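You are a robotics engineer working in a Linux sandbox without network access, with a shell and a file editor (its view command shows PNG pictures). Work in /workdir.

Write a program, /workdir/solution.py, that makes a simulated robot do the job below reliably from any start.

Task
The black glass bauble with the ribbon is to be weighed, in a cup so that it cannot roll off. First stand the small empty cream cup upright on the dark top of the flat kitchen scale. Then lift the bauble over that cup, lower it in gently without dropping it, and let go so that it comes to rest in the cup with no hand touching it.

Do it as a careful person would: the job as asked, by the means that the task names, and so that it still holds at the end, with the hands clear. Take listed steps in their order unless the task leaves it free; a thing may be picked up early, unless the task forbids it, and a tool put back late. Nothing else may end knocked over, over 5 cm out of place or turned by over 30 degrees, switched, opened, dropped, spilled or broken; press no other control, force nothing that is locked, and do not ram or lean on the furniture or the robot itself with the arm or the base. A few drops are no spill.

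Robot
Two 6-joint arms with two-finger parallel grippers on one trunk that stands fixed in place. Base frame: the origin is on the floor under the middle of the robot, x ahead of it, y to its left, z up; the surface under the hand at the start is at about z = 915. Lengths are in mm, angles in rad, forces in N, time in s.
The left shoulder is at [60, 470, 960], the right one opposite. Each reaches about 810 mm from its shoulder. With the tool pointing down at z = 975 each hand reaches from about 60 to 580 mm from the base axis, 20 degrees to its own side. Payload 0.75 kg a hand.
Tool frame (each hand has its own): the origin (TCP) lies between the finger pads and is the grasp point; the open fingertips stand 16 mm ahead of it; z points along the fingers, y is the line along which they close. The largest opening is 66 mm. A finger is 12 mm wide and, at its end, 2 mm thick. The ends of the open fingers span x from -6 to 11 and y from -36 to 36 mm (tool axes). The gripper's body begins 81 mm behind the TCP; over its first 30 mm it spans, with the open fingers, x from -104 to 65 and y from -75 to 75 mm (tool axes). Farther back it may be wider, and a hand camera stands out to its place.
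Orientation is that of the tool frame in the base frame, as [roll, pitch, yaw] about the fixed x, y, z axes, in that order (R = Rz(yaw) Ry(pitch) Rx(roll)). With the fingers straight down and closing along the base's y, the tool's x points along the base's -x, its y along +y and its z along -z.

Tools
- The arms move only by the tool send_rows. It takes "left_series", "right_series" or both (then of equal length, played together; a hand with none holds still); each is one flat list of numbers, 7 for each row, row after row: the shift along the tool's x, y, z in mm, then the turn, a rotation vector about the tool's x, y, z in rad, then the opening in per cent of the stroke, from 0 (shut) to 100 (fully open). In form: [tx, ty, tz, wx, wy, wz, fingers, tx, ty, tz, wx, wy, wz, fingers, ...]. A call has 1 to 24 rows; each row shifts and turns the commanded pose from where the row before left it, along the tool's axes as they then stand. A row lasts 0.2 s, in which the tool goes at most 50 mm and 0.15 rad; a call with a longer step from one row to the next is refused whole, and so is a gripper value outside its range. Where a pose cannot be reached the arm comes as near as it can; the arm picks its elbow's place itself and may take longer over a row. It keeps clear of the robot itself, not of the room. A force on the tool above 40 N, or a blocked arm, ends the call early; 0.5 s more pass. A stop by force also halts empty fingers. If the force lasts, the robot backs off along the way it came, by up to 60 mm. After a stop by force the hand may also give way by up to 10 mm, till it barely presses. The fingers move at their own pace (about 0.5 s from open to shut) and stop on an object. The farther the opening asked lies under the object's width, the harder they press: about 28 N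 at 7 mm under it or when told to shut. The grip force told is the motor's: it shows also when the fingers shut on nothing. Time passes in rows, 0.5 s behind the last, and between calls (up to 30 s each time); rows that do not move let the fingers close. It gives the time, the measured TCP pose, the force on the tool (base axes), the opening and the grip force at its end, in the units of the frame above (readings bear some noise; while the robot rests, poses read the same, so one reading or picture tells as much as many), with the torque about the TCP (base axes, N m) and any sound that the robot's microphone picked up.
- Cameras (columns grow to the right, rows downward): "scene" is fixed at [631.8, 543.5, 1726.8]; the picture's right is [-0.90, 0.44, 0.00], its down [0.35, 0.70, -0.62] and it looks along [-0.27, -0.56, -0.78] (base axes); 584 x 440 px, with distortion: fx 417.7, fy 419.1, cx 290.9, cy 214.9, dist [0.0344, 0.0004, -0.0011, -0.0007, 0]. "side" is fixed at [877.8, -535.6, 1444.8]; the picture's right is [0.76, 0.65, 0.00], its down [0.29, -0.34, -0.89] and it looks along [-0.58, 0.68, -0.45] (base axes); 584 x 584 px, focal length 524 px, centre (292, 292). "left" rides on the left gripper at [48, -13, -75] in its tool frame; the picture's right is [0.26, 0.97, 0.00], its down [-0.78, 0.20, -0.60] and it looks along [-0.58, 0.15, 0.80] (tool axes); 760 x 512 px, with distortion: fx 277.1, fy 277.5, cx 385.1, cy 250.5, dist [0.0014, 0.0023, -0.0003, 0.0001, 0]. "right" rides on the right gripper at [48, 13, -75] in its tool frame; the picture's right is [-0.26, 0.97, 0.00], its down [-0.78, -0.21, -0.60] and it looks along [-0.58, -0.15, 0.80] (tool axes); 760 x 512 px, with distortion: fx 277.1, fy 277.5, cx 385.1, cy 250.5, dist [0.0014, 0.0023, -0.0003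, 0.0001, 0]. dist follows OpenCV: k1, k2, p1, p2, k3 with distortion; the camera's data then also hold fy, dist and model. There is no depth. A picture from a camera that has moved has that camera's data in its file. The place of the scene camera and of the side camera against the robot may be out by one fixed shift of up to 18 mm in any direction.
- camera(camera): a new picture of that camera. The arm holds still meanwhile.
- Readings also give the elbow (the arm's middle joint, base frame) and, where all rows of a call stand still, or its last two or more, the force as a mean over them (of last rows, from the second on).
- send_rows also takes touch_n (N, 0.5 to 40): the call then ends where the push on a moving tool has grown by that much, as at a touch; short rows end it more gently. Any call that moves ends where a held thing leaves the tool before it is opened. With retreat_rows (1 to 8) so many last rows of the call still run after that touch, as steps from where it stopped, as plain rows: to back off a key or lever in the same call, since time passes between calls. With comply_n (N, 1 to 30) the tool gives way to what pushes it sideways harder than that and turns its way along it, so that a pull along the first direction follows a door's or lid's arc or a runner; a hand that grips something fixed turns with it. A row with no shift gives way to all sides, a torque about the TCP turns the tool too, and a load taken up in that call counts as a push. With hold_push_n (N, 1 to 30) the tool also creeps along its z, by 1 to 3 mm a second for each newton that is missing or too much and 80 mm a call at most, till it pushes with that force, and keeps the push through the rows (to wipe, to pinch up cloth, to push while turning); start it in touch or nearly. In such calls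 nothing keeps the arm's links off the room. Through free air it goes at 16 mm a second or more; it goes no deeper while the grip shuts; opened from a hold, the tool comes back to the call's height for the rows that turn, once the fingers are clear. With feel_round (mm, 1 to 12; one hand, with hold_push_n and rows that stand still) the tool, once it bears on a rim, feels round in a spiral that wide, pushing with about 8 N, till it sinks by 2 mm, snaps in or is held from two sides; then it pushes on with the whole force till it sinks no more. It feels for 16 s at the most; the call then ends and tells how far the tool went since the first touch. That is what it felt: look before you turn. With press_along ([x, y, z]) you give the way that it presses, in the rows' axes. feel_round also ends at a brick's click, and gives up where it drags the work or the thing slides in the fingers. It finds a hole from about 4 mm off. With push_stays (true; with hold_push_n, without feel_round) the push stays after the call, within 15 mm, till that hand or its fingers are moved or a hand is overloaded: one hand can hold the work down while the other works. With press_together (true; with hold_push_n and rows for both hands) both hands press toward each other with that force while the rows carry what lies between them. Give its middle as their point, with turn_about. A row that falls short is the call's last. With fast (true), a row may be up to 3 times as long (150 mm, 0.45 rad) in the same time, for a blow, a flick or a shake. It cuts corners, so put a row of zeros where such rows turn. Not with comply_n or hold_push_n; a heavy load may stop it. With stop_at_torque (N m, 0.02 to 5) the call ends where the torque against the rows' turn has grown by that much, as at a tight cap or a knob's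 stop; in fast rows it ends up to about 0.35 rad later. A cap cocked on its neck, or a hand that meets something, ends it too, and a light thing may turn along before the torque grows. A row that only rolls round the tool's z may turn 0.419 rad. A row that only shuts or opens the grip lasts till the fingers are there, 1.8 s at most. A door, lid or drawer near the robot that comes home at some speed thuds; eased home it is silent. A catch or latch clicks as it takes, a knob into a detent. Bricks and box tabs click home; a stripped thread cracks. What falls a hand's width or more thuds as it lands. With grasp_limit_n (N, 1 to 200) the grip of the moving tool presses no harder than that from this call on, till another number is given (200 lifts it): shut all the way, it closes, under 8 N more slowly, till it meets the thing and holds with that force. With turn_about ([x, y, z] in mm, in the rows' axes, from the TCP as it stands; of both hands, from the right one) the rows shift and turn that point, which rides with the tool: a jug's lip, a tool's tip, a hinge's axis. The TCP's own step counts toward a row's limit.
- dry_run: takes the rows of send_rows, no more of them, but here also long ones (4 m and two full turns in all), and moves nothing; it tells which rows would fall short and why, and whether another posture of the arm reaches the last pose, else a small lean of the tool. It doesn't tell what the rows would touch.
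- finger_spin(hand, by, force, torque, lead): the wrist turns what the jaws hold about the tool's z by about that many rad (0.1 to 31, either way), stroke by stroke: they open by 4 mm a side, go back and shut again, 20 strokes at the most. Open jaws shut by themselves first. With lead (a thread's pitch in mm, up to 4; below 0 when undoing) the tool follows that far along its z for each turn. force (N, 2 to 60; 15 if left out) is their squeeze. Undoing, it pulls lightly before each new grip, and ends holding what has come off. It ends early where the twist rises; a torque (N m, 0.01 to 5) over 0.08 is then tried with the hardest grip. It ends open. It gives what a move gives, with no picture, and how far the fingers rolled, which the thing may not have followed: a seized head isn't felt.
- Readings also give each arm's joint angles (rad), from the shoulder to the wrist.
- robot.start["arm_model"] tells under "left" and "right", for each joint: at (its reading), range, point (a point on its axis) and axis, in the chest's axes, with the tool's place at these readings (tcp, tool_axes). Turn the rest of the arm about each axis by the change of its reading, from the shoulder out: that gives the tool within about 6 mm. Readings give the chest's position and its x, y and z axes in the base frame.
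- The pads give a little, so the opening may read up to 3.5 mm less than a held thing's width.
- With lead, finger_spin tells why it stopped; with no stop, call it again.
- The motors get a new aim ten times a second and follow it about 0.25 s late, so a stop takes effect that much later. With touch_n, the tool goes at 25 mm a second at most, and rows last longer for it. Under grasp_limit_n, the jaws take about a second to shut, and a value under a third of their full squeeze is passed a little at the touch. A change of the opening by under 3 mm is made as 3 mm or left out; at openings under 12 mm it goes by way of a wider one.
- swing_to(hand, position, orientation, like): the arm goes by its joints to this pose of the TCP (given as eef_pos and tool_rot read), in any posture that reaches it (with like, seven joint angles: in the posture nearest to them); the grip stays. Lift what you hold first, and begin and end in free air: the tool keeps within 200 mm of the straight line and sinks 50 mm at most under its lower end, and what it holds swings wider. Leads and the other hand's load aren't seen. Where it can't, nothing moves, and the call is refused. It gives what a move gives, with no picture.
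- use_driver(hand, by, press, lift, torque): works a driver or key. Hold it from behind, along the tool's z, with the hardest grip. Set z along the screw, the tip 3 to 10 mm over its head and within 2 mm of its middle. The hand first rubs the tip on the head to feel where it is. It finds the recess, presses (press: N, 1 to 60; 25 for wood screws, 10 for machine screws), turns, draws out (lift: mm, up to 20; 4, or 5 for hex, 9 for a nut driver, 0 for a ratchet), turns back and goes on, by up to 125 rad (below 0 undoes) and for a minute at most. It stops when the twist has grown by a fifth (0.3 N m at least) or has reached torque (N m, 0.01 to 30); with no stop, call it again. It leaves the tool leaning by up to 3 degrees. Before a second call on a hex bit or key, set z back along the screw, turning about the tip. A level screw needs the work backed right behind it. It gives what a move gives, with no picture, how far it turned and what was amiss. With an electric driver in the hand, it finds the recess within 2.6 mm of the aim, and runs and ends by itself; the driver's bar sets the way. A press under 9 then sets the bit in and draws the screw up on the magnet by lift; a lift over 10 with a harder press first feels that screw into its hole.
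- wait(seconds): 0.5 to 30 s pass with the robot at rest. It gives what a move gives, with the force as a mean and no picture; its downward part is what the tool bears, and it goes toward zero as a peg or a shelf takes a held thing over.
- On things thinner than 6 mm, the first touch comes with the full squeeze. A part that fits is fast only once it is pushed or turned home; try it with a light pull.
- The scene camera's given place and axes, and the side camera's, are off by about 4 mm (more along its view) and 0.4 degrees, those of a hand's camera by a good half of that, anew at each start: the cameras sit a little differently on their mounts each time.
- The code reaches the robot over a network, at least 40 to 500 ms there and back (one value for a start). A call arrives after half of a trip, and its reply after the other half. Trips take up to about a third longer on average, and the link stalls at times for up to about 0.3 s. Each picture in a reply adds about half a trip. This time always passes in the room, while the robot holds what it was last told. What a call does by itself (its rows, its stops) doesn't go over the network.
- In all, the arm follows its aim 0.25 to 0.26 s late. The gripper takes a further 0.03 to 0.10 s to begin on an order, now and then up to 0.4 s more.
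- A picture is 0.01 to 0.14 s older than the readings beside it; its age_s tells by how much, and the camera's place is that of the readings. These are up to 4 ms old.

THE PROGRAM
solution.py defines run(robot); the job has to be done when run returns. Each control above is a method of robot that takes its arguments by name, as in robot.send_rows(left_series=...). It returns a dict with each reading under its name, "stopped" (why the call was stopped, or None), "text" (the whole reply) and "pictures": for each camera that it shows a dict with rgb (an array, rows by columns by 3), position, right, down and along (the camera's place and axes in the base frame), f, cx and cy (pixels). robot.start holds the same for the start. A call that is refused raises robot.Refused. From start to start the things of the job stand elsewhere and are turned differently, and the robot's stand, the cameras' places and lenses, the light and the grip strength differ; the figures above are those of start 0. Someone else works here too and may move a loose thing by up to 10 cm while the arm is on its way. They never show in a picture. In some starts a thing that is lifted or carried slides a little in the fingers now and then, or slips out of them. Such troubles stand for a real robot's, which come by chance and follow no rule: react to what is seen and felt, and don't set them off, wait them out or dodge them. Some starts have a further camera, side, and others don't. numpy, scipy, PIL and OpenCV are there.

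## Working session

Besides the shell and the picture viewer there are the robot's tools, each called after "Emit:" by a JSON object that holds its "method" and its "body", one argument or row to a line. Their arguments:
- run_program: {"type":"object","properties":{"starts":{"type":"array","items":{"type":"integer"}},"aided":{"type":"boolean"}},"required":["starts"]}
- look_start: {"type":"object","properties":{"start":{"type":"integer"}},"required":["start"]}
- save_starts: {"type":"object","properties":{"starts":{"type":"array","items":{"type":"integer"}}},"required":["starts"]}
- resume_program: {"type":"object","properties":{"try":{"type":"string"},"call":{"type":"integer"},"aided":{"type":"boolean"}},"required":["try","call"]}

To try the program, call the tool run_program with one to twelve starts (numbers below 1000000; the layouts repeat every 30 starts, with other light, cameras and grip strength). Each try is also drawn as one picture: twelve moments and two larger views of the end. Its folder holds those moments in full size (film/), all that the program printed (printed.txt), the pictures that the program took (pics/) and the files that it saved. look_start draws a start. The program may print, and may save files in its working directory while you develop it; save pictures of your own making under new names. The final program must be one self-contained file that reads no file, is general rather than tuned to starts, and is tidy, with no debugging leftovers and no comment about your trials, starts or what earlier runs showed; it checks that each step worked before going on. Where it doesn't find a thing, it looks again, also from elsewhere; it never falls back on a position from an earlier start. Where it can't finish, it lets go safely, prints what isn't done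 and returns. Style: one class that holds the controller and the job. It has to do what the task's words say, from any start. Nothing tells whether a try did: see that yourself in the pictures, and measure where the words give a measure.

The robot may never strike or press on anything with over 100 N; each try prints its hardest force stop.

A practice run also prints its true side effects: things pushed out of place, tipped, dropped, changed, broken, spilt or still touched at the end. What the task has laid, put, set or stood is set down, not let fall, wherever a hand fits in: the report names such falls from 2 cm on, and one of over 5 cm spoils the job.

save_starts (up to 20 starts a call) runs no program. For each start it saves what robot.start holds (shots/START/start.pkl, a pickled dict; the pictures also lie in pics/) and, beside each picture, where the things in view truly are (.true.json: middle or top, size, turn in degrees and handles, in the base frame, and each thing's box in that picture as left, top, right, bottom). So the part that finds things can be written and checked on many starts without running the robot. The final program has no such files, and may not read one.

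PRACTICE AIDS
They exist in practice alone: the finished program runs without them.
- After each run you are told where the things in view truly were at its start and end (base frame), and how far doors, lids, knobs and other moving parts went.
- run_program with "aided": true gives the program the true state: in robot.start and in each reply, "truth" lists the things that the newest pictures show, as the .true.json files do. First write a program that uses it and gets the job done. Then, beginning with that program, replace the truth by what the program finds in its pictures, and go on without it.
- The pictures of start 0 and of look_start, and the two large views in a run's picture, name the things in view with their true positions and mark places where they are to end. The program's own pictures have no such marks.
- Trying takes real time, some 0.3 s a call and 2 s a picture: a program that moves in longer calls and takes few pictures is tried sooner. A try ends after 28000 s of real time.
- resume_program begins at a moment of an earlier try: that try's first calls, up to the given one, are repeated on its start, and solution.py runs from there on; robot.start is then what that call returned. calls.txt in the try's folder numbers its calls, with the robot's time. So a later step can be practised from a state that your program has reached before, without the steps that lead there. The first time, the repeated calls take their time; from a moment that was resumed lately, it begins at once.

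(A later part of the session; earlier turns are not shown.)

```bash
cd /workdir && cat part_vis.py
```

```text
from types import SimpleNamespace

import cv2
import numpy as np
from scipy.optimize import least_squares
from scipy.spatial.transform import Rotation

UP = np.array([0.0, 0.0, 1.0])
COUNTER = 915.0
CUP_RADIUS, CUP_HEIGHT, CUP_WALL, CUP_FLOOR = 39.5, 66.0, 3.6, 5.0
BALL_RADIUS, DARK_RADIUS = 22.5, 21.8
SCALE_HALF, SCALE_HEIGHT = np.array([85.0, 110.0]), 18.0
MAP_CELL, MAP_ORIGIN, MAP_SHAPE = 2.0, np.array([150.0, -750.0]), (450, 750)


def unit(v):
    return v / np.maximum(np.linalg.norm(v, axis=-1, keepdims=True), 1e-9)


def make_view(picture):
    """A picture freed of distortion, as log brightness and tints, with its camera."""
    matrix = np.array([[picture["f"], 0, picture["cx"]],
                       [0, picture.get("fy", picture["f"]), picture["cy"]], [0, 0, 1]], float)
    rgb = np.asarray(picture["rgb"], np.float32)
    maps = cv2.initUndistortRectifyMap(matrix, np.array(picture.get("dist", np.zeros(5)), float),
                                       None, matrix, rgb.shape[1::-1], cv2.CV_32FC1)
    rgb = cv2.remap(rgb, *maps, cv2.INTER_CUBIC, borderMode=cv2.BORDER_REPLICATE)
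    red, green, blue = cv2.split(np.log(np.maximum(rgb, 0) + 12))
    u, _, vt = np.linalg.svd(np.c_[picture["right"], picture["down"], picture["along"]])
    return SimpleNamespace(
        matrix=matrix, f=matrix[0, 0], pos=np.array(picture["position"], float), axes=u @ vt,
        layers={"light": 0.35 * red + 0.5 * green + 0.15 * blue, "green": green - 0.75 * red - 0.25 * blue},
        blurred={})


def project(view, points):
    q = (points - view.pos) @ (view.axes @ view.matrix.T)
    return q[..., :2] / np.maximum(q[..., 2:], 1.0)


def in_view(view, places):
    pixels = project(view, places[..., :3] + 30 * UP)
    ahead = (places[..., :3] - view.pos) @ view.axes[:, 2] > 40
    return ahead & np.all((pixels > 0) & (pixels < view.layers["light"].shape[::-1]), -1)


def sample(view, pixels, blur, layer="light"):
    """Values at these pixels; not-a-number outside the picture."""
    key = layer, round(2 * np.log2(max(blur, 0.5)))
    if key not in view.blurred:
        view.blurred[key] = cv2.GaussianBlur(view.layers[layer], (0, 0), 2 ** (key[1] / 2))
    grid = np.clip(pixels, -9, 9999).astype(np.float32).reshape(len(pixels), -1, 2)
    return cv2.remap(view.blurred[key], grid, None, cv2.INTER_LINEAR,
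                     borderValue=np.nan).reshape(pixels.shape[:-1])


def across(view, curve, offsets, blur, layer="light"):
    """Values beside each point of a curve, at offsets in pixels, positive away from its middle."""
    pixels = project(view, curve)
    normal = unit(np.gradient(pixels, axis=1))[..., ::-1] * [1, -1]
    turn = np.sum((pixels - pixels.mean(1, keepdims=True)) * normal, (1, 2))
    normal *= np.where(turn < 0, -1, 1)[:, None, None]
    return [sample(view, pixels + normal * np.reshape(o, (-1, 1, 1)), blur, layer) for o in offsets]


def share(values):
    """Mean for each candidate over what is in view; it fades where much is out of view."""
    values = values.reshape(len(values), -1)
    return np.nansum(values, 1) / np.maximum(np.isfinite(values).sum(1), 0.7 * values.shape[1])


def evenness(values, tolerance):
    return share(1 / (1 + (np.diff(values, axis=-1) / tolerance) ** 2))


def facing(view, foot, axis):
    """Unit vectors across an axis: toward the camera, and sideways."""
    side = unit(np.cross(axis, view.pos - foot))
    return np.cross(side, axis)[:, None], side[:, None]


def zoom(view, points):
    """Pixels to a millimetre at these points."""
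    return view.f / np.maximum((points - view.pos) @ view.axes[:, 2], 40)


def cup_likeness(view, places):
    foot, axis = places[:, :3], unit(places[:, 3:])
    front, side = facing(view, foot, axis)
    k = zoom(view, foot + 50 * axis)
    blur = 0.7 * np.median(k)

    def arc(radius, height, angles):
        return (foot + height * axis)[:, None] + radius * (
            np.cos(angles)[:, None] * front + np.sin(angles)[:, None] * side)

    whole = np.linspace(-3.08, 3.08, 48)
    width = np.maximum(3.2 * k, 1.8)
    lip = arc(CUP_RADIUS - CUP_WALL / 2, CUP_HEIGHT, whole)
    inner, top, outer, hollow = across(view, lip, [-width, 0 * width, width, -2 * width], blur)
    wall = np.stack([project(view, arc(CUP_RADIUS, h, np.linspace(-1.2, 1.2, 17))) for h in (22, 34, 46)], 1)
    within, beyond = across(view, cup_outline(view, foot, axis), [-0.7 * width, 0.7 * width], blur)
    mouth = project(view, arc(18, CUP_HEIGHT, whole[::4]))
    label = share(sample(view, mouth, blur, "green") - sample(view, project(view, lip[:, ::4]), blur, "green"))
    return (3 * share(np.tanh((top - inner) / 0.1)) + share(np.tanh((top - outer) / 0.1))
            + 1.2 * share(np.tanh(np.abs(within - beyond) / 0.25))
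            + evenness(hollow, 0.05) - evenness(top, 0.08) + 0.7 * evenness(sample(view, wall, blur), 0.05)
            + 0.7 * evenness(within, 0.05) - 0.4 * evenness(beyond, 0.05)
            + 0.7 * evenness(sample(view, mouth, blur), 0.08) - 2 * np.clip((label - 0.015) / 0.04, 0, 1))


CUP_PROFILE = np.array([[39, 60], [38.8, 52], [38.6, 44], [38.5, 36], [38.2, 28], [37.8, 20], [36.8, 13]])


def cup_outline(view, foot, axis):
    """The cup's two flanks and the near edge of its foot, as one curve."""
    front, side = facing(view, foot, axis)
    away = np.sum((view.pos - foot)[:, None] * front, -1)
    graze = np.arccos(np.clip(CUP_RADIUS / away, 0, 0.9))
    n = len(CUP_PROFILE)
    bend = np.linspace(-0.85, 0.85, 15)
    angles = graze * np.r_[-np.ones(n), bend, np.ones(n)]
    radius = np.r_[CUP_PROFILE[:, 0], 34 + 3 * bend ** 4, CUP_PROFILE[::-1, 0]]
    height = np.r_[CUP_PROFILE[:, 1], 4 + 6 * bend ** 4, CUP_PROFILE[::-1, 1]]
    return foot[:, None] + height[:, None] * axis[:, None] + radius[:, None] * (
        np.cos(angles)[..., None] * front + np.sin(angles)[..., None] * side)


def cup_edges(view, places):
    """How well the outline lies on edges, to within a millimetre: for views from close by."""
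    foot, axis = places[:, :3], unit(places[:, 3:])
    front, side = facing(view, foot, axis)
    k = zoom(view, foot + 45 * axis)
    blur = 0.4 * np.median(k)
    angles = np.linspace(-3.08, 3.08, 32)[:, None]
    radius = CUP_RADIUS - 0.8 - (CUP_WALL - 1.6) * (np.cos(angles) > 0)
    rim = (foot + CUP_HEIGHT * axis)[:, None] + radius * (np.cos(angles) * front + np.sin(angles) * side)
    inner, outer = across(view, rim, [-k, k], blur)
    deep, within, beyond = across(view, cup_outline(view, foot, axis), [-3 * k, -k, k], blur)
    flank = np.tanh(np.abs(within - beyond) / 0.25) - np.tanh(np.abs(deep - within) / 0.25)
    return 0.7 * share(flank) + 0.3 * share(np.tanh(np.abs(inner - outer) / 0.25))


def mouth_contrast(view, place):
    """The sharpest change of brightness across the cup's mouth: slight while the cup is empty."""
    front, side = (way[0, 0] for way in facing(view, place[None, :3], UP))
    ahead, aside = np.mgrid[-12:13:4, -26:27:2][..., None]
    mouth = place[:3] + CUP_HEIGHT * UP
    light = sample(view, project(view, mouth + ahead * front + aside * side), zoom(view, mouth))
    return np.median(np.nan_to_num(np.abs(light[:, 3:] - light[:, :-3])).max(1))


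def bauble_outline(view, foot, axis, radius=BALL_RADIUS):
    """The edge of the ball and the two edges of the neck, as one curve."""
    centre = foot + BALL_RADIUS * axis
    sight = centre - view.pos
    _, side = facing(view, centre, axis)
    down = np.cross(unit(sight)[:, None], side)
    down *= -np.sign(np.sum(down * axis[:, None], -1, keepdims=True))
    swell = 1 / np.sqrt(np.maximum(1 - BALL_RADIUS ** 2 / np.sum(sight ** 2, -1), 0.5))[:, None, None]
    angles = np.linspace(-2.55, 2.55, 32)[:, None]
    ball = centre[:, None] + radius * swell * (np.cos(angles) * down + np.sin(angles) * side)
    heights = np.linspace(50, 80, 7)[:, None]
    spine, half = foot[:, None] + heights * axis[:, None], (10.6 - heights / 40) * side
    return np.concatenate([(spine - half)[:, ::-1], ball, spine + half], 1)


def bauble_likeness(view, places):
    foot, axis = places[:, :3], unit(places[:, 3:])
    k = zoom(view, foot + 30 * axis)
    blur = 0.7 * np.median(k)
    width = np.maximum(3 * k, 1.5)
    curve = bauble_outline(view, foot, axis)
    deep, within, beyond, far = across(view, curve, [-3.5 * width, -width, width, 3.5 * width], blur)
    ball, neck = slice(7, 39), np.r_[0:7, 39:46]
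    step = np.tanh((beyond - within) / 0.3)
    spine, bow = (sample(view, project(view, foot[:, None] + heights[:, None] * axis[:, None]), blur)
                  for heights in (np.linspace(40, 72, 8), np.linspace(90, 106, 5)))
    return (2 * share(step[:, ball]) + 1.5 * share(step[:, neck]) + share(np.tanh((far - deep)[:, ball] / 0.4))
            + 0.6 * evenness(spine, 0.06) - 2.2 * evenness(far[:, ball], 0.06)
            + 0.4 * share(np.tanh((bow - np.mean(spine, 1, keepdims=True)) / 0.4)))


def bauble_edges(view, places):
    """How well the outline lies on edges, to within a millimetre: for views from close by."""
    foot, axis = places[:, :3], unit(places[:, 3:])
    k = zoom(view, foot + 30 * axis)
    within, beyond = across(view, bauble_outline(view, foot, axis, DARK_RADIUS), [-k, k], 0.4 * np.median(k))
    step = np.tanh((beyond - within) / 0.3)
    return 0.7 * share(step[:, np.r_[7:19, 27:39]]) + 0.3 * share(np.abs(step[:, np.r_[0:7, 39:46]]))


def on_scale(places, points):
    """Points of the scale's top, given across it and toward its display."""
    ahead = unit(places[:, None, 3:])
    a, b = np.asarray(points, float).T[..., None]
    return places[:, None, :3] + a * np.cross(ahead, UP) + b * ahead + SCALE_HEIGHT * UP


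def scale_outline():
    corner = 19
    angles = np.linspace(0, np.pi / 2, 4)
    a, b = SCALE_HALF - corner
    quarter = np.r_[np.c_[np.full(7, a + corner), np.linspace(6, b - 12, 7)],
                    np.c_[a + corner * np.cos(angles), b + corner * np.sin(angles)],
                    np.c_[np.linspace(a - 12, 6, 5), np.full(5, b + corner)]]
    half = np.r_[quarter, quarter[::-1] * [-1, 1]]
    return np.r_[half, -half]


def scale_likeness(view, places):
    k = zoom(view, places[:, :3])
    blur = 0.7 * np.median(k)
    edge = scale_outline()
    width = np.maximum(1.8 * k, 1.2)

    def at(points):
        return sample(view, project(view, on_scale(places, points)), blur)

    within, beyond = across(view, on_scale(places, edge), [-width, width], blur)
    button = at([[-55, 80], [-49, 87], [-55, 94], [-61, 87]])
    around = at([[-55, 68], [-38, 87], [-55, 103], [-73, 87]])
    display = at(np.c_[np.linspace(-20, 20, 9), np.full(9, 87)])
    return (3 * share(np.tanh(np.abs(within - beyond) / 0.25)) + 0.5 * evenness(within, 0.05)
            + evenness(at(edge * (1 - 9 / SCALE_HALF)), 0.04) + evenness(at(edge * 0.5), 0.03)
            - 2 * evenness(at(edge * (1 + 10 / SCALE_HALF)), 0.05)
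            + 0.7 * share(np.tanh(np.abs(around - button) / 0.25)) - 0.7 * evenness(display, 0.05))


def in_batches(function, places):
    return np.concatenate([function(places[i:i + 3000]) for i in range(0, len(places), 3000)])


def climb(score, place, spread, rounds=6):
    """The best place near a first guess, by ever finer clouds of trials."""
    random = np.random.default_rng(0)
    free = np.flatnonzero(spread)
    count = 25 * len(free) ** 2
    shape = np.diag(np.asarray(spread, float)[free] ** 2)
    for _ in range(rounds):
        trials = np.tile(place, (count, 1))
        trials[1:, free] += random.multivariate_normal(np.zeros(len(free)), shape, count - 1)
        values = score(trials)
        best = np.argsort(-values)[:count // 10]
        place = trials[best[0]]
        steps = (trials[best] - place)[:, free]
        shape = 0.1 * shape + steps.T @ steps / len(steps)
    return place, values[best[0]]


def refine(edges, view, start, leeway):
    """The place near a start whose outline lies best on edges, and how well. A shift by `leeway` costs all merit."""
    def merit(places):
        return edges(view, places) - np.linalg.norm((places - start)[:, :3] / leeway, axis=1)

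    ray = unit((start[:3] - view.pos) * [1, 1, 0])
    shifts = np.mgrid[-20:21:2, -14:15:1.4, -10:11:2].reshape(3, -1).T @ [ray, np.cross(UP, ray), UP]
    trials = start + np.c_[shifts, 0 * shifts]
    place, _ = climb(merit, trials[in_batches(merit, trials).argmax()], [1, 1, 1, 0, 0, 0], 4)
    return place, edges(view, place[None])[0]


def peaks(places, values, apart, count):
    chosen = []
    values = values.copy()
    while len(chosen) < count and values.max() > -np.inf:
        chosen.append(places[values.argmax()])
        values[np.linalg.norm(places[:, :2] - chosen[-1][:2], axis=1) < apart] = -np.inf
    return chosen


FINGER_HULL = np.array([[13, -2, 19], [13, 5, 19], [-8, -2, 19], [-8, 5, 19], [16, -2, -30], [19, 30, -35],
                        [19, 60, -50], [14, -2, -60], [-30, -2, -78], [-30, 70, -78], [19, 60, -75]], float)


def hide_fingers(view, tcp, axes, opening):
    """Blank out the fingers in a hand camera's view."""
    for sign in (-1, 1):
        points = tcp + ((FINGER_HULL + [0, opening / 2, 0]) * [1, sign, 1]) @ axes.T
        hull = cv2.convexHull(project(view, points).astype(np.int32))
        for layer in view.layers.values():
            cv2.fillConvexPoly(layer, hull, np.nan)


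def lens_error(view, tcp, axes, opening):
    """How far a hand's camera sits from its given place, in tool axes, told by the outline of the fingers."""
    corners = np.array([[-9.3, 0, -30], [-0.5, 0, 16], [9, 0, 16], [20, 12, -30]]) + [0, opening / 2, 0]
    edge = np.concatenate([np.linspace(a, b, n, endpoint=False)[1:]
                           for a, b, n in zip(corners, corners[1:], (14, 6, 14))])

    def sharpness(shifts, width):
        steps = [across(view, tcp + (edge * [1, sign, 1] - shifts[:, None]) @ axes.T, [-width, width], width / 1.5)
                 for sign in (-1, 1)]
        return sum(share(np.tanh((beyond - within) / 0.6)) for within, beyond in steps) / 2

    shift, _ = climb(lambda shifts: sharpness(shifts, 4), np.zeros(3), [2, 2, 3], 4)
    shift, quality = climb(lambda shifts: sharpness(shifts, 1.5), shift, [1, 1, 1], 5)
    return shift if quality > 0.3 and np.abs(shift).max() < 9 else np.zeros(3)


def plan_view(view):
    """The counter's grain as this view shows it from above, and where it shows any."""
    half = MAP_CELL / 2
    corner = np.r_[MAP_ORIGIN - half / 2, COUNTER] - view.pos
    to_picture = view.matrix @ view.axes.T @ np.c_[[0, half, 0], [half, 0, 0], corner]
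    fine = cv2.warpPerspective(view.layers["light"], to_picture, (2 * MAP_SHAPE[1], 2 * MAP_SHAPE[0]),
                               flags=cv2.INTER_LINEAR | cv2.WARP_INVERSE_MAP, borderValue=np.nan)
    light = cv2.resize(fine, MAP_SHAPE[::-1], interpolation=cv2.INTER_AREA)
    x = (MAP_ORIGIN[0] + MAP_CELL * np.arange(MAP_SHAPE[0]) - view.pos[0])[:, None]
    y = MAP_ORIGIN[1] + MAP_CELL * np.arange(MAP_SHAPE[1]) - view.pos[1]
    drop = view.pos[2] - COUNTER
    seen = (np.isfinite(light) & (np.hypot(x, y) < 6 * drop)
            & (x * view.axes[0, 2] + y * view.axes[1, 2] > drop * view.axes[2, 2]))
    light, weight = np.where(seen, light, 0).astype(np.float32), seen.astype(np.float32)
    sharp, soft = (cv2.GaussianBlur(light, (0, 0), s) / (cv2.GaussianBlur(weight, (0, 0), s) + 1e-6)
                   for s in (0.8, 4))
    return np.clip(sharp - soft, -0.3, 0.3) * weight, seen


def graininess(grain):
    """Near 1 on the bare counter, near 0 on smooth things and out of view."""
    fine = grain - cv2.GaussianBlur(grain, (0, 0), 1.5)
    return cv2.GaussianBlur(np.minimum(np.abs(fine) / 0.015, 1), (0, 0), 4)


def grain_matches(grain, seen, counter_map, reach, eye):
    """Points of the counter as a view places them, and where the map has the same grain."""
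    half = 11
    whole = cv2.erode(seen.astype(np.uint8), np.ones((2 * half + 1, 2 * half + 1), np.uint8)) > 0
    usable = whole & (graininess(grain) > 0.3)
    cells = np.argwhere(usable[half::half, half::half]) * half + half
    cells = cells[np.argsort(np.linalg.norm(MAP_ORIGIN + MAP_CELL * cells - eye[:2], axis=1))][:900]
    padded = np.pad(counter_map, reach)
    pairs = []
    for i, j in cells[::1 + len(cells) // 350]:
        span = 2 * (half + reach) + 1
        fit = cv2.matchTemplate(padded[i - half:, j - half:][:span, :span],
                                grain[i - half:i + half + 1, j - half:j + half + 1], cv2.TM_CCOEFF_NORMED)
        a, b = np.unravel_index(fit.argmax(), fit.shape)
        if fit[a, b] > 0.45 and 0 < a < 2 * reach and 0 < b < 2 * reach:
            shift = [n - reach + 0.5 * (low - high) / (low - 2 * top + high - 1e-9)
                     for n, (low, top, high) in ((a, fit[a - 1:a + 2, b]), (b, fit[a, b - 1:b + 2]))]
            pairs.append([[i, j], [i + shift[0], j + shift[1]]])
    pairs = MAP_ORIGIN + MAP_CELL * np.reshape(pairs, (-1, 2, 2))
    pairs = np.concatenate([pairs, np.full((len(pairs), 2, 1), COUNTER)], -1)
    return pairs[:, 0], pairs[:, 1]


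def register(view, counter_map):
    """Correct a view's camera pose by matching the counter's grain. Tells whether that worked."""
    given = view.pos, view.axes
    for reach, tolerance in ((36, 5.0), (8, 2.5), (3, 1.5)):
        placed, mapped = grain_matches(*plan_view(view), counter_map, reach, view.pos)
        pixels = project(view, placed)
        agree = None
        if len(pixels) >= 10:
            agree = cv2.solvePnPRansac(mapped, pixels, view.matrix, None, iterationsCount=600,
                                       reprojectionError=tolerance, flags=cv2.SOLVEPNP_AP3P)[3]
        if agree is None or len(agree) < (8 if reach > 8 else 15):
            view.pos, view.axes = given
            return False
        pos, axes, agree = view.pos, view.axes, agree.ravel()

        def misfit(change):
            view.pos, view.axes = pos + change[:3], Rotation.from_rotvec(change[3:] / 300).as_matrix() @ axes
            return np.r_[(project(view, mapped[agree]) - pixels[agree]).ravel(), change / 40]

        misfit(least_squares(misfit, np.zeros(6), loss="soft_l1", f_scale=0.6).x)
    turn = Rotation.from_matrix(view.axes @ given[1].T).magnitude()
    if turn > 0.3 or np.linalg.norm(view.pos - given[0]) > 90:
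        view.pos, view.axes = given
        return False
    return True


def extend_map(counter_map, view):
    """The map with its blank parts filled from a registered view."""
    grain, _ = plan_view(view)
    return np.where(graininess(grain) > graininess(counter_map) + 0.2, grain, counter_map)
```

```bash
cd /workdir && cat debug.py && cat res.py
```

```text
# ---- development only ----
import pickle as _pickle, time as _time, traceback as _tb
np.set_printoptions(precision=2, suppress=True, linewidth=200)
_LOG, _EV = [], []
_NO_SIDE = True
_print, _file = print, open("trace.txt", "w")


def print(*a):
    _print(*a, file=_file, flush=True)
    if str(a[0]).startswith(("Setback", "Done", "Not done", "Traceback", "real", "The ", "   !!")):
        _print(*a)


class _Robot:
    def __init__(s, robot):
        s.r, s.start, s.Refused, s.n = robot, robot.start, robot.Refused, 0
        if _NO_SIDE:
            s.start["pictures"].pop("side", None)
        _LOG.append(("start", {}, robot.start))

    def __getattr__(s, name):
        def call(**kw):
            reply = getattr(s.r, name)(**kw)
            s.n += 1
            _LOG.append((name, kw, {k: v for k, v in reply.items() if k != "text" or reply["stopped"] or "sound" in v}))
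            if any("out of reach" in k for k in reply):
                print("   !! short", s.n, [v[:110] for k, v in reply.items() if "out of reach" in k])
            if reply["stopped"] or "sound" in reply["text"]:
                print("   !!", s.n, reply["stopped"], [l for l in reply["text"].split("\n") if "sound" in l])
            return reply
        return call


def _truth(name):
    key = {"cup": "tasting cup", "bauble": "glass bauble", "scale": "kitchen scale"}[name]
    for t in next(l[2] for l in _LOG[::-1] if l[2].get("pictures")).get("truth", []):
        if t["name"] == key:
            return np.r_[t["centre"][:2], t["foot_top_z"][0], t["tilt"]]


def _wrap(name, show):
    old = getattr(Weighing, name, None)
    if old is None:
        return

    def new(self, *a, **kw):
        try:
            out = old(self, *a, **kw)
        except Setback as e:
            print(f"{self.robot.n:3d} {name} raised: {e} {_Q[0]} true cup {_truth('cup')} bauble {_truth('bauble')}")
            raise
        text = show(self, out, *a, **kw)
        if text:
            print(f"{self.robot.n:3d} {name} {text}")
        return out
    setattr(Weighing, name, new)


def _look(self, v, hand):
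    _EV.append(dict(n=self.robot.n, hand=hand.name, pos=v.pos, axes=v.axes, tcp=v.tcp, tool=v.tool, placed=v.placed, hold=None if hand.hold is None else hand.hold.copy(),
                    opening=self.readings[hand.name + "_grip_width"], places={t.name: t.place for t in (self.cup, self.bauble, self.scale)}))
    r = self.readings
    return (f"{hand.name[0]} {'' if v.placed else 'UNPLACED'} tcp {np.round(v.tcp, 1)} lag {np.round(1e3 * self.lag(hand)).astype(int)} shift {np.round(hand.shift, 1)} "
            f"tw {np.round(np.degrees(Rotation.from_matrix(hand.twist).as_rotvec()), 1)} t/r {np.round(np.degrees(self.pose(hand)[3:]))} F {np.round(r[hand.name + '_contact_force'])} "
            f"w {r[hand.name + '_grip_width']} {r[hand.name + '_finger_force']}")


def _upd(self, hand):
    _EV[-1].update(hold=None if hand.hold is None else hand.hold.copy(), places={t.name: t.place for t in (self.cup, self.bauble, self.scale)})


def _held(self, v, thing, hand, *a, **kw):
    _upd(self, hand)
    v = self.views[hand.name]
    return f"hold {hand.hold} foot {np.round(v.tcp + v.tool @ hand.hold[:3], 1)} axis {v.tool @ hand.hold[3:]} {_Q[0]} true {_truth(thing.name)}"


_fit, _refine, _mouth, _Q = Weighing.fit, refine, mouth_contrast, [""]


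def refine(edges, view, start, leeway):
    out = _refine(edges, view, start, leeway)
    _Q[0] = f"q {edges(view, start[None])[0]:.2f}->{out[1]:.2f} by {np.round((out[0] - start)[:3], 1)}"
    return out


def mouth_contrast(view, place):
    out = _mouth(view, place)
    print(f"    mouth {out:.2f} {_Q[0]}")
    return out


_wrap("look", _look)
_wrap("watch", lambda self, ok, thing, *a, **k: _upd(self, next(h for h in self.hands if h.name == _EV[-1]["hand"])) or f"{thing.name} {ok} {thing.place[:3]} {_Q[0]} true {_truth(thing.name)}")
_wrap("watch_held", _held)
_wrap("search", lambda self, ok, thing, m, r, *a, **k: f"{thing.name} r {r} {ok} {thing.place}")
_wrap("find_again", lambda self, ok, thing: thing.place is not None and f"{thing.name} {ok} {thing.place} {[(n, round(float(_fit(self, thing, v, thing.place)[1]), 2)) for n, v in self.views.items()]}")
_wrap("plan", lambda self, out, thing: f"{thing.name} {out[0].name} hold {out[1]} tilt {np.degrees(np.arccos(-out[1][5])):.0f} spot {out[2]}")
_wrap("lower", lambda self, out, hand, depth: f"{depth:.1f} late {out:.1f} cup {_truth('cup')} bauble {_truth('bauble')} z {self.pose(hand)[2]:.1f} lag {1e3 * self.lag(hand)[1]:.0f}")
_wrap("calibrate", lambda self, out: f"{[(h.shift, h.true_lens - h.lens) for h in self.hands]} {list(self.views)}")


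def run(robot):
    t = _time.time()
    job = Weighing(_Robot(robot))
    try:
        job.run()
    except Exception:
        print(_tb.format_exc())
    print("real", round(_time.time() - t), "clock", job.readings["clock"], "calls", job.robot.n)
    for name, kw, reply in _LOG:
        reply["pictures"] = {c: {k: v for k, v in p.items() if k != "rgb"} for c, p in reply.get("pictures", {}).items()}
    _pickle.dump((_LOG, _EV, job.counter_map.astype(np.float16), job.fixed_cameras, [vars(h) for h in job.hands]), open("log.pkl", "wb"))
# one line per try: end state from the last truth, setbacks
import sys,glob,re
from rl import *
for d in sorted(glob.glob(f'runs/{sys.argv[1]}_*')):
    R=load_run(d[5:]);T={}
    for l in R.log:
        for t in l[2].get('truth',[]):T[t['name']]=t
    c,b,p=T['tasting cup'],T['glass bauble'],T['kitchen scale pan']
    tr=open(d+'/trace.txt').read()
    print(d[5:],'cup-pan',np.subtract(c['centre'][:2],p['top'][:2]),c['tilt'],'baub-cup',np.subtract(b['centre'][:2],c['centre'][:2]),b['foot_top_z'],b['tilt'],len(R.log),re.findall(r'^(?:Setback: |Not done|Done|   !!|Traceback)(.{0,40})',tr,re.M))
```

```bash
cd /workdir && sed -n 280,390p part_job.py
```

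```text
        return due - height

    def travel(self, hand, pose):
        """Take an empty hand to a pose, over the top of everything on the counter."""
        start = self.pose(hand)
        if np.linalg.norm((pose - start)[:3]) > 30:
            overhead = [in_reach(hand, np.r_[p[:2], max(p[2], TRAVEL_HEIGHT), p[3:]], EASY_SPAN) for p in (start, pose)]
            if hand.adrift:
                self.drive(hand, overhead.pop(0))
                self.renew_command(hand)
            self.drive(hand, *overhead, pose, pace=33)

    def park(self, hand):
        self.travel(hand, np.r_[hand.shoulder[:2] + [250, 0], TRAVEL_HEIGHT, 0.4, 0])

    def set_fingers(self, hand, opening, steps=1, **options):
        if abs(opening - hand.opening) > 1:
            openings = np.r_[np.linspace(hand.opening, opening, steps + 1)[1:], opening, opening]
            self.send(hand, [self.aim(hand)] * len(openings), openings, **options)

    # The cameras

    def fixed_view(self, name, picture):
        view = make_view(picture)
        view.pos, view.axes = self.fixed_cameras.get(name, (view.pos, view.axes))
        return view

    def hand_view(self, hand, picture):
        """A hand's view. Where the counter's grain places it, it also tells where the hand truly is."""
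        view = make_view(picture)
        axes = view.axes @ hand.lens_axes.T
        position = view.pos - axes @ hand.lens

        def mount(twist):
            view.tcp, view.tool = position + hand.shift, axes @ twist
            view.pos, view.axes = view.tcp + view.tool @ hand.true_lens, view.tool @ hand.lens_axes

        mount(hand.twist)
        hide_fingers(view, view.tcp, view.tool, self.width(hand))
        view.placed = False
        for guess in ([0, 0, 0], [0, 0.07, 0], [0, -0.07, 0], [0.07, 0, 0], [-0.07, 0, 0]):
            mount(hand.twist @ Rotation.from_rotvec(guess).as_matrix())
            if register(view, self.counter_map):
                tool = view.axes @ hand.lens_axes.T
                hand.twist, hand.shift = axes.T @ tool, view.pos - tool @ hand.true_lens - position
                view.placed = True
                break
        mount(hand.twist)
        return view

    def look(self, hand):
        self.views[hand.name] = self.hand_view(hand, self.robot.camera(camera=hand.name)["pictures"][hand.name])
        return self.views[hand.name]

    def look_around(self):
        """Forget the old views and take new ones with the fixed cameras."""
        self.views = {name: self.fixed_view(name, self.robot.camera(camera=name)["pictures"][name])
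                      for name in self.fixed_cameras}

    def map_counter(self):
        """Map the counter's grain from the scene camera, and place the other cameras on that map."""
        pictures = self.robot.start["pictures"]
        self.views = {"scene": self.fixed_view("scene", pictures["scene"])}
        self.counter_map, _ = plan_view(self.views["scene"])
        if "side" in pictures:
            view = self.fixed_view("side", pictures["side"])
            if register(view, self.counter_map):
                self.views["side"] = view
                self.counter_map = extend_map(self.counter_map, view)
        self.fixed_cameras = {name: (view.pos, view.axes) for name, view in self.views.items()}
        for hand in self.hands:
            view = self.hand_view(hand, pictures[hand.name])
            if view.placed:
                self.views[hand.name] = view
                self.counter_map = extend_map(self.counter_map, view)

    def calibrate(self):
        """Shift and size the map so that it agrees with where the arms read their hands to be."""
        self.map_counter()
        placed = [hand for hand in self.hands if hand.name in self.views]
        if placed:
            read = np.array([self.read(hand)[0] for hand in placed])
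            mapped = read + [hand.shift for hand in placed]
            true_foot, foot = (np.r_[points[:, :2].mean(0), COUNTER] for points in (read, mapped))
            size = np.clip(np.linalg.norm(mapped - foot) / np.linalg.norm(read - true_foot), 0.97, 1.03)
            self.fixed_cameras = {name: (true_foot + (position - foot) / size, axes)
                                  for name, (position, axes) in self.fixed_cameras.items()}
            for hand in self.hands:
                hand.shift = np.zeros(3)
            self.map_counter()

    # Finding things

    def off_scale(self, points):
        """How far these points lie outside the scale's outline, seen from above."""
        ahead = unit(self.scale.place[3:])
        local = (points[..., :3] - self.scale.place[:3]) @ np.c_[np.cross(ahead, UP), ahead]
        return np.max(np.abs(local) - SCALE_HALF, -1)

    def grounded(self, places):
        """These places at the height of what they stand on."""
        return places + (COUNTER + SCALE_HEIGHT * (self.off_scale(places) < 0) - places[..., 2])[..., None] * np.eye(6)[2]

    def trial_places(self, thing, middle, radius):
        step = 10 if thing is self.scale else 4
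        low, high = np.maximum(middle[:2] - radius, [220, -650]), np.minimum(middle[:2] + radius, [820, 650])
        x, y = np.meshgrid(*(np.arange(a, b + 1, step) for a, b in zip(low, high)))
        feet = np.c_[x.ravel(), y.ravel(), np.full(x.size, COUNTER)]
        if thing is self.scale:
            return np.concatenate([np.c_[feet, np.tile([np.cos(a), np.sin(a), 0], (len(feet), 1))]
                                   for a in np.radians(np.arange(0, 180, 10))])
```

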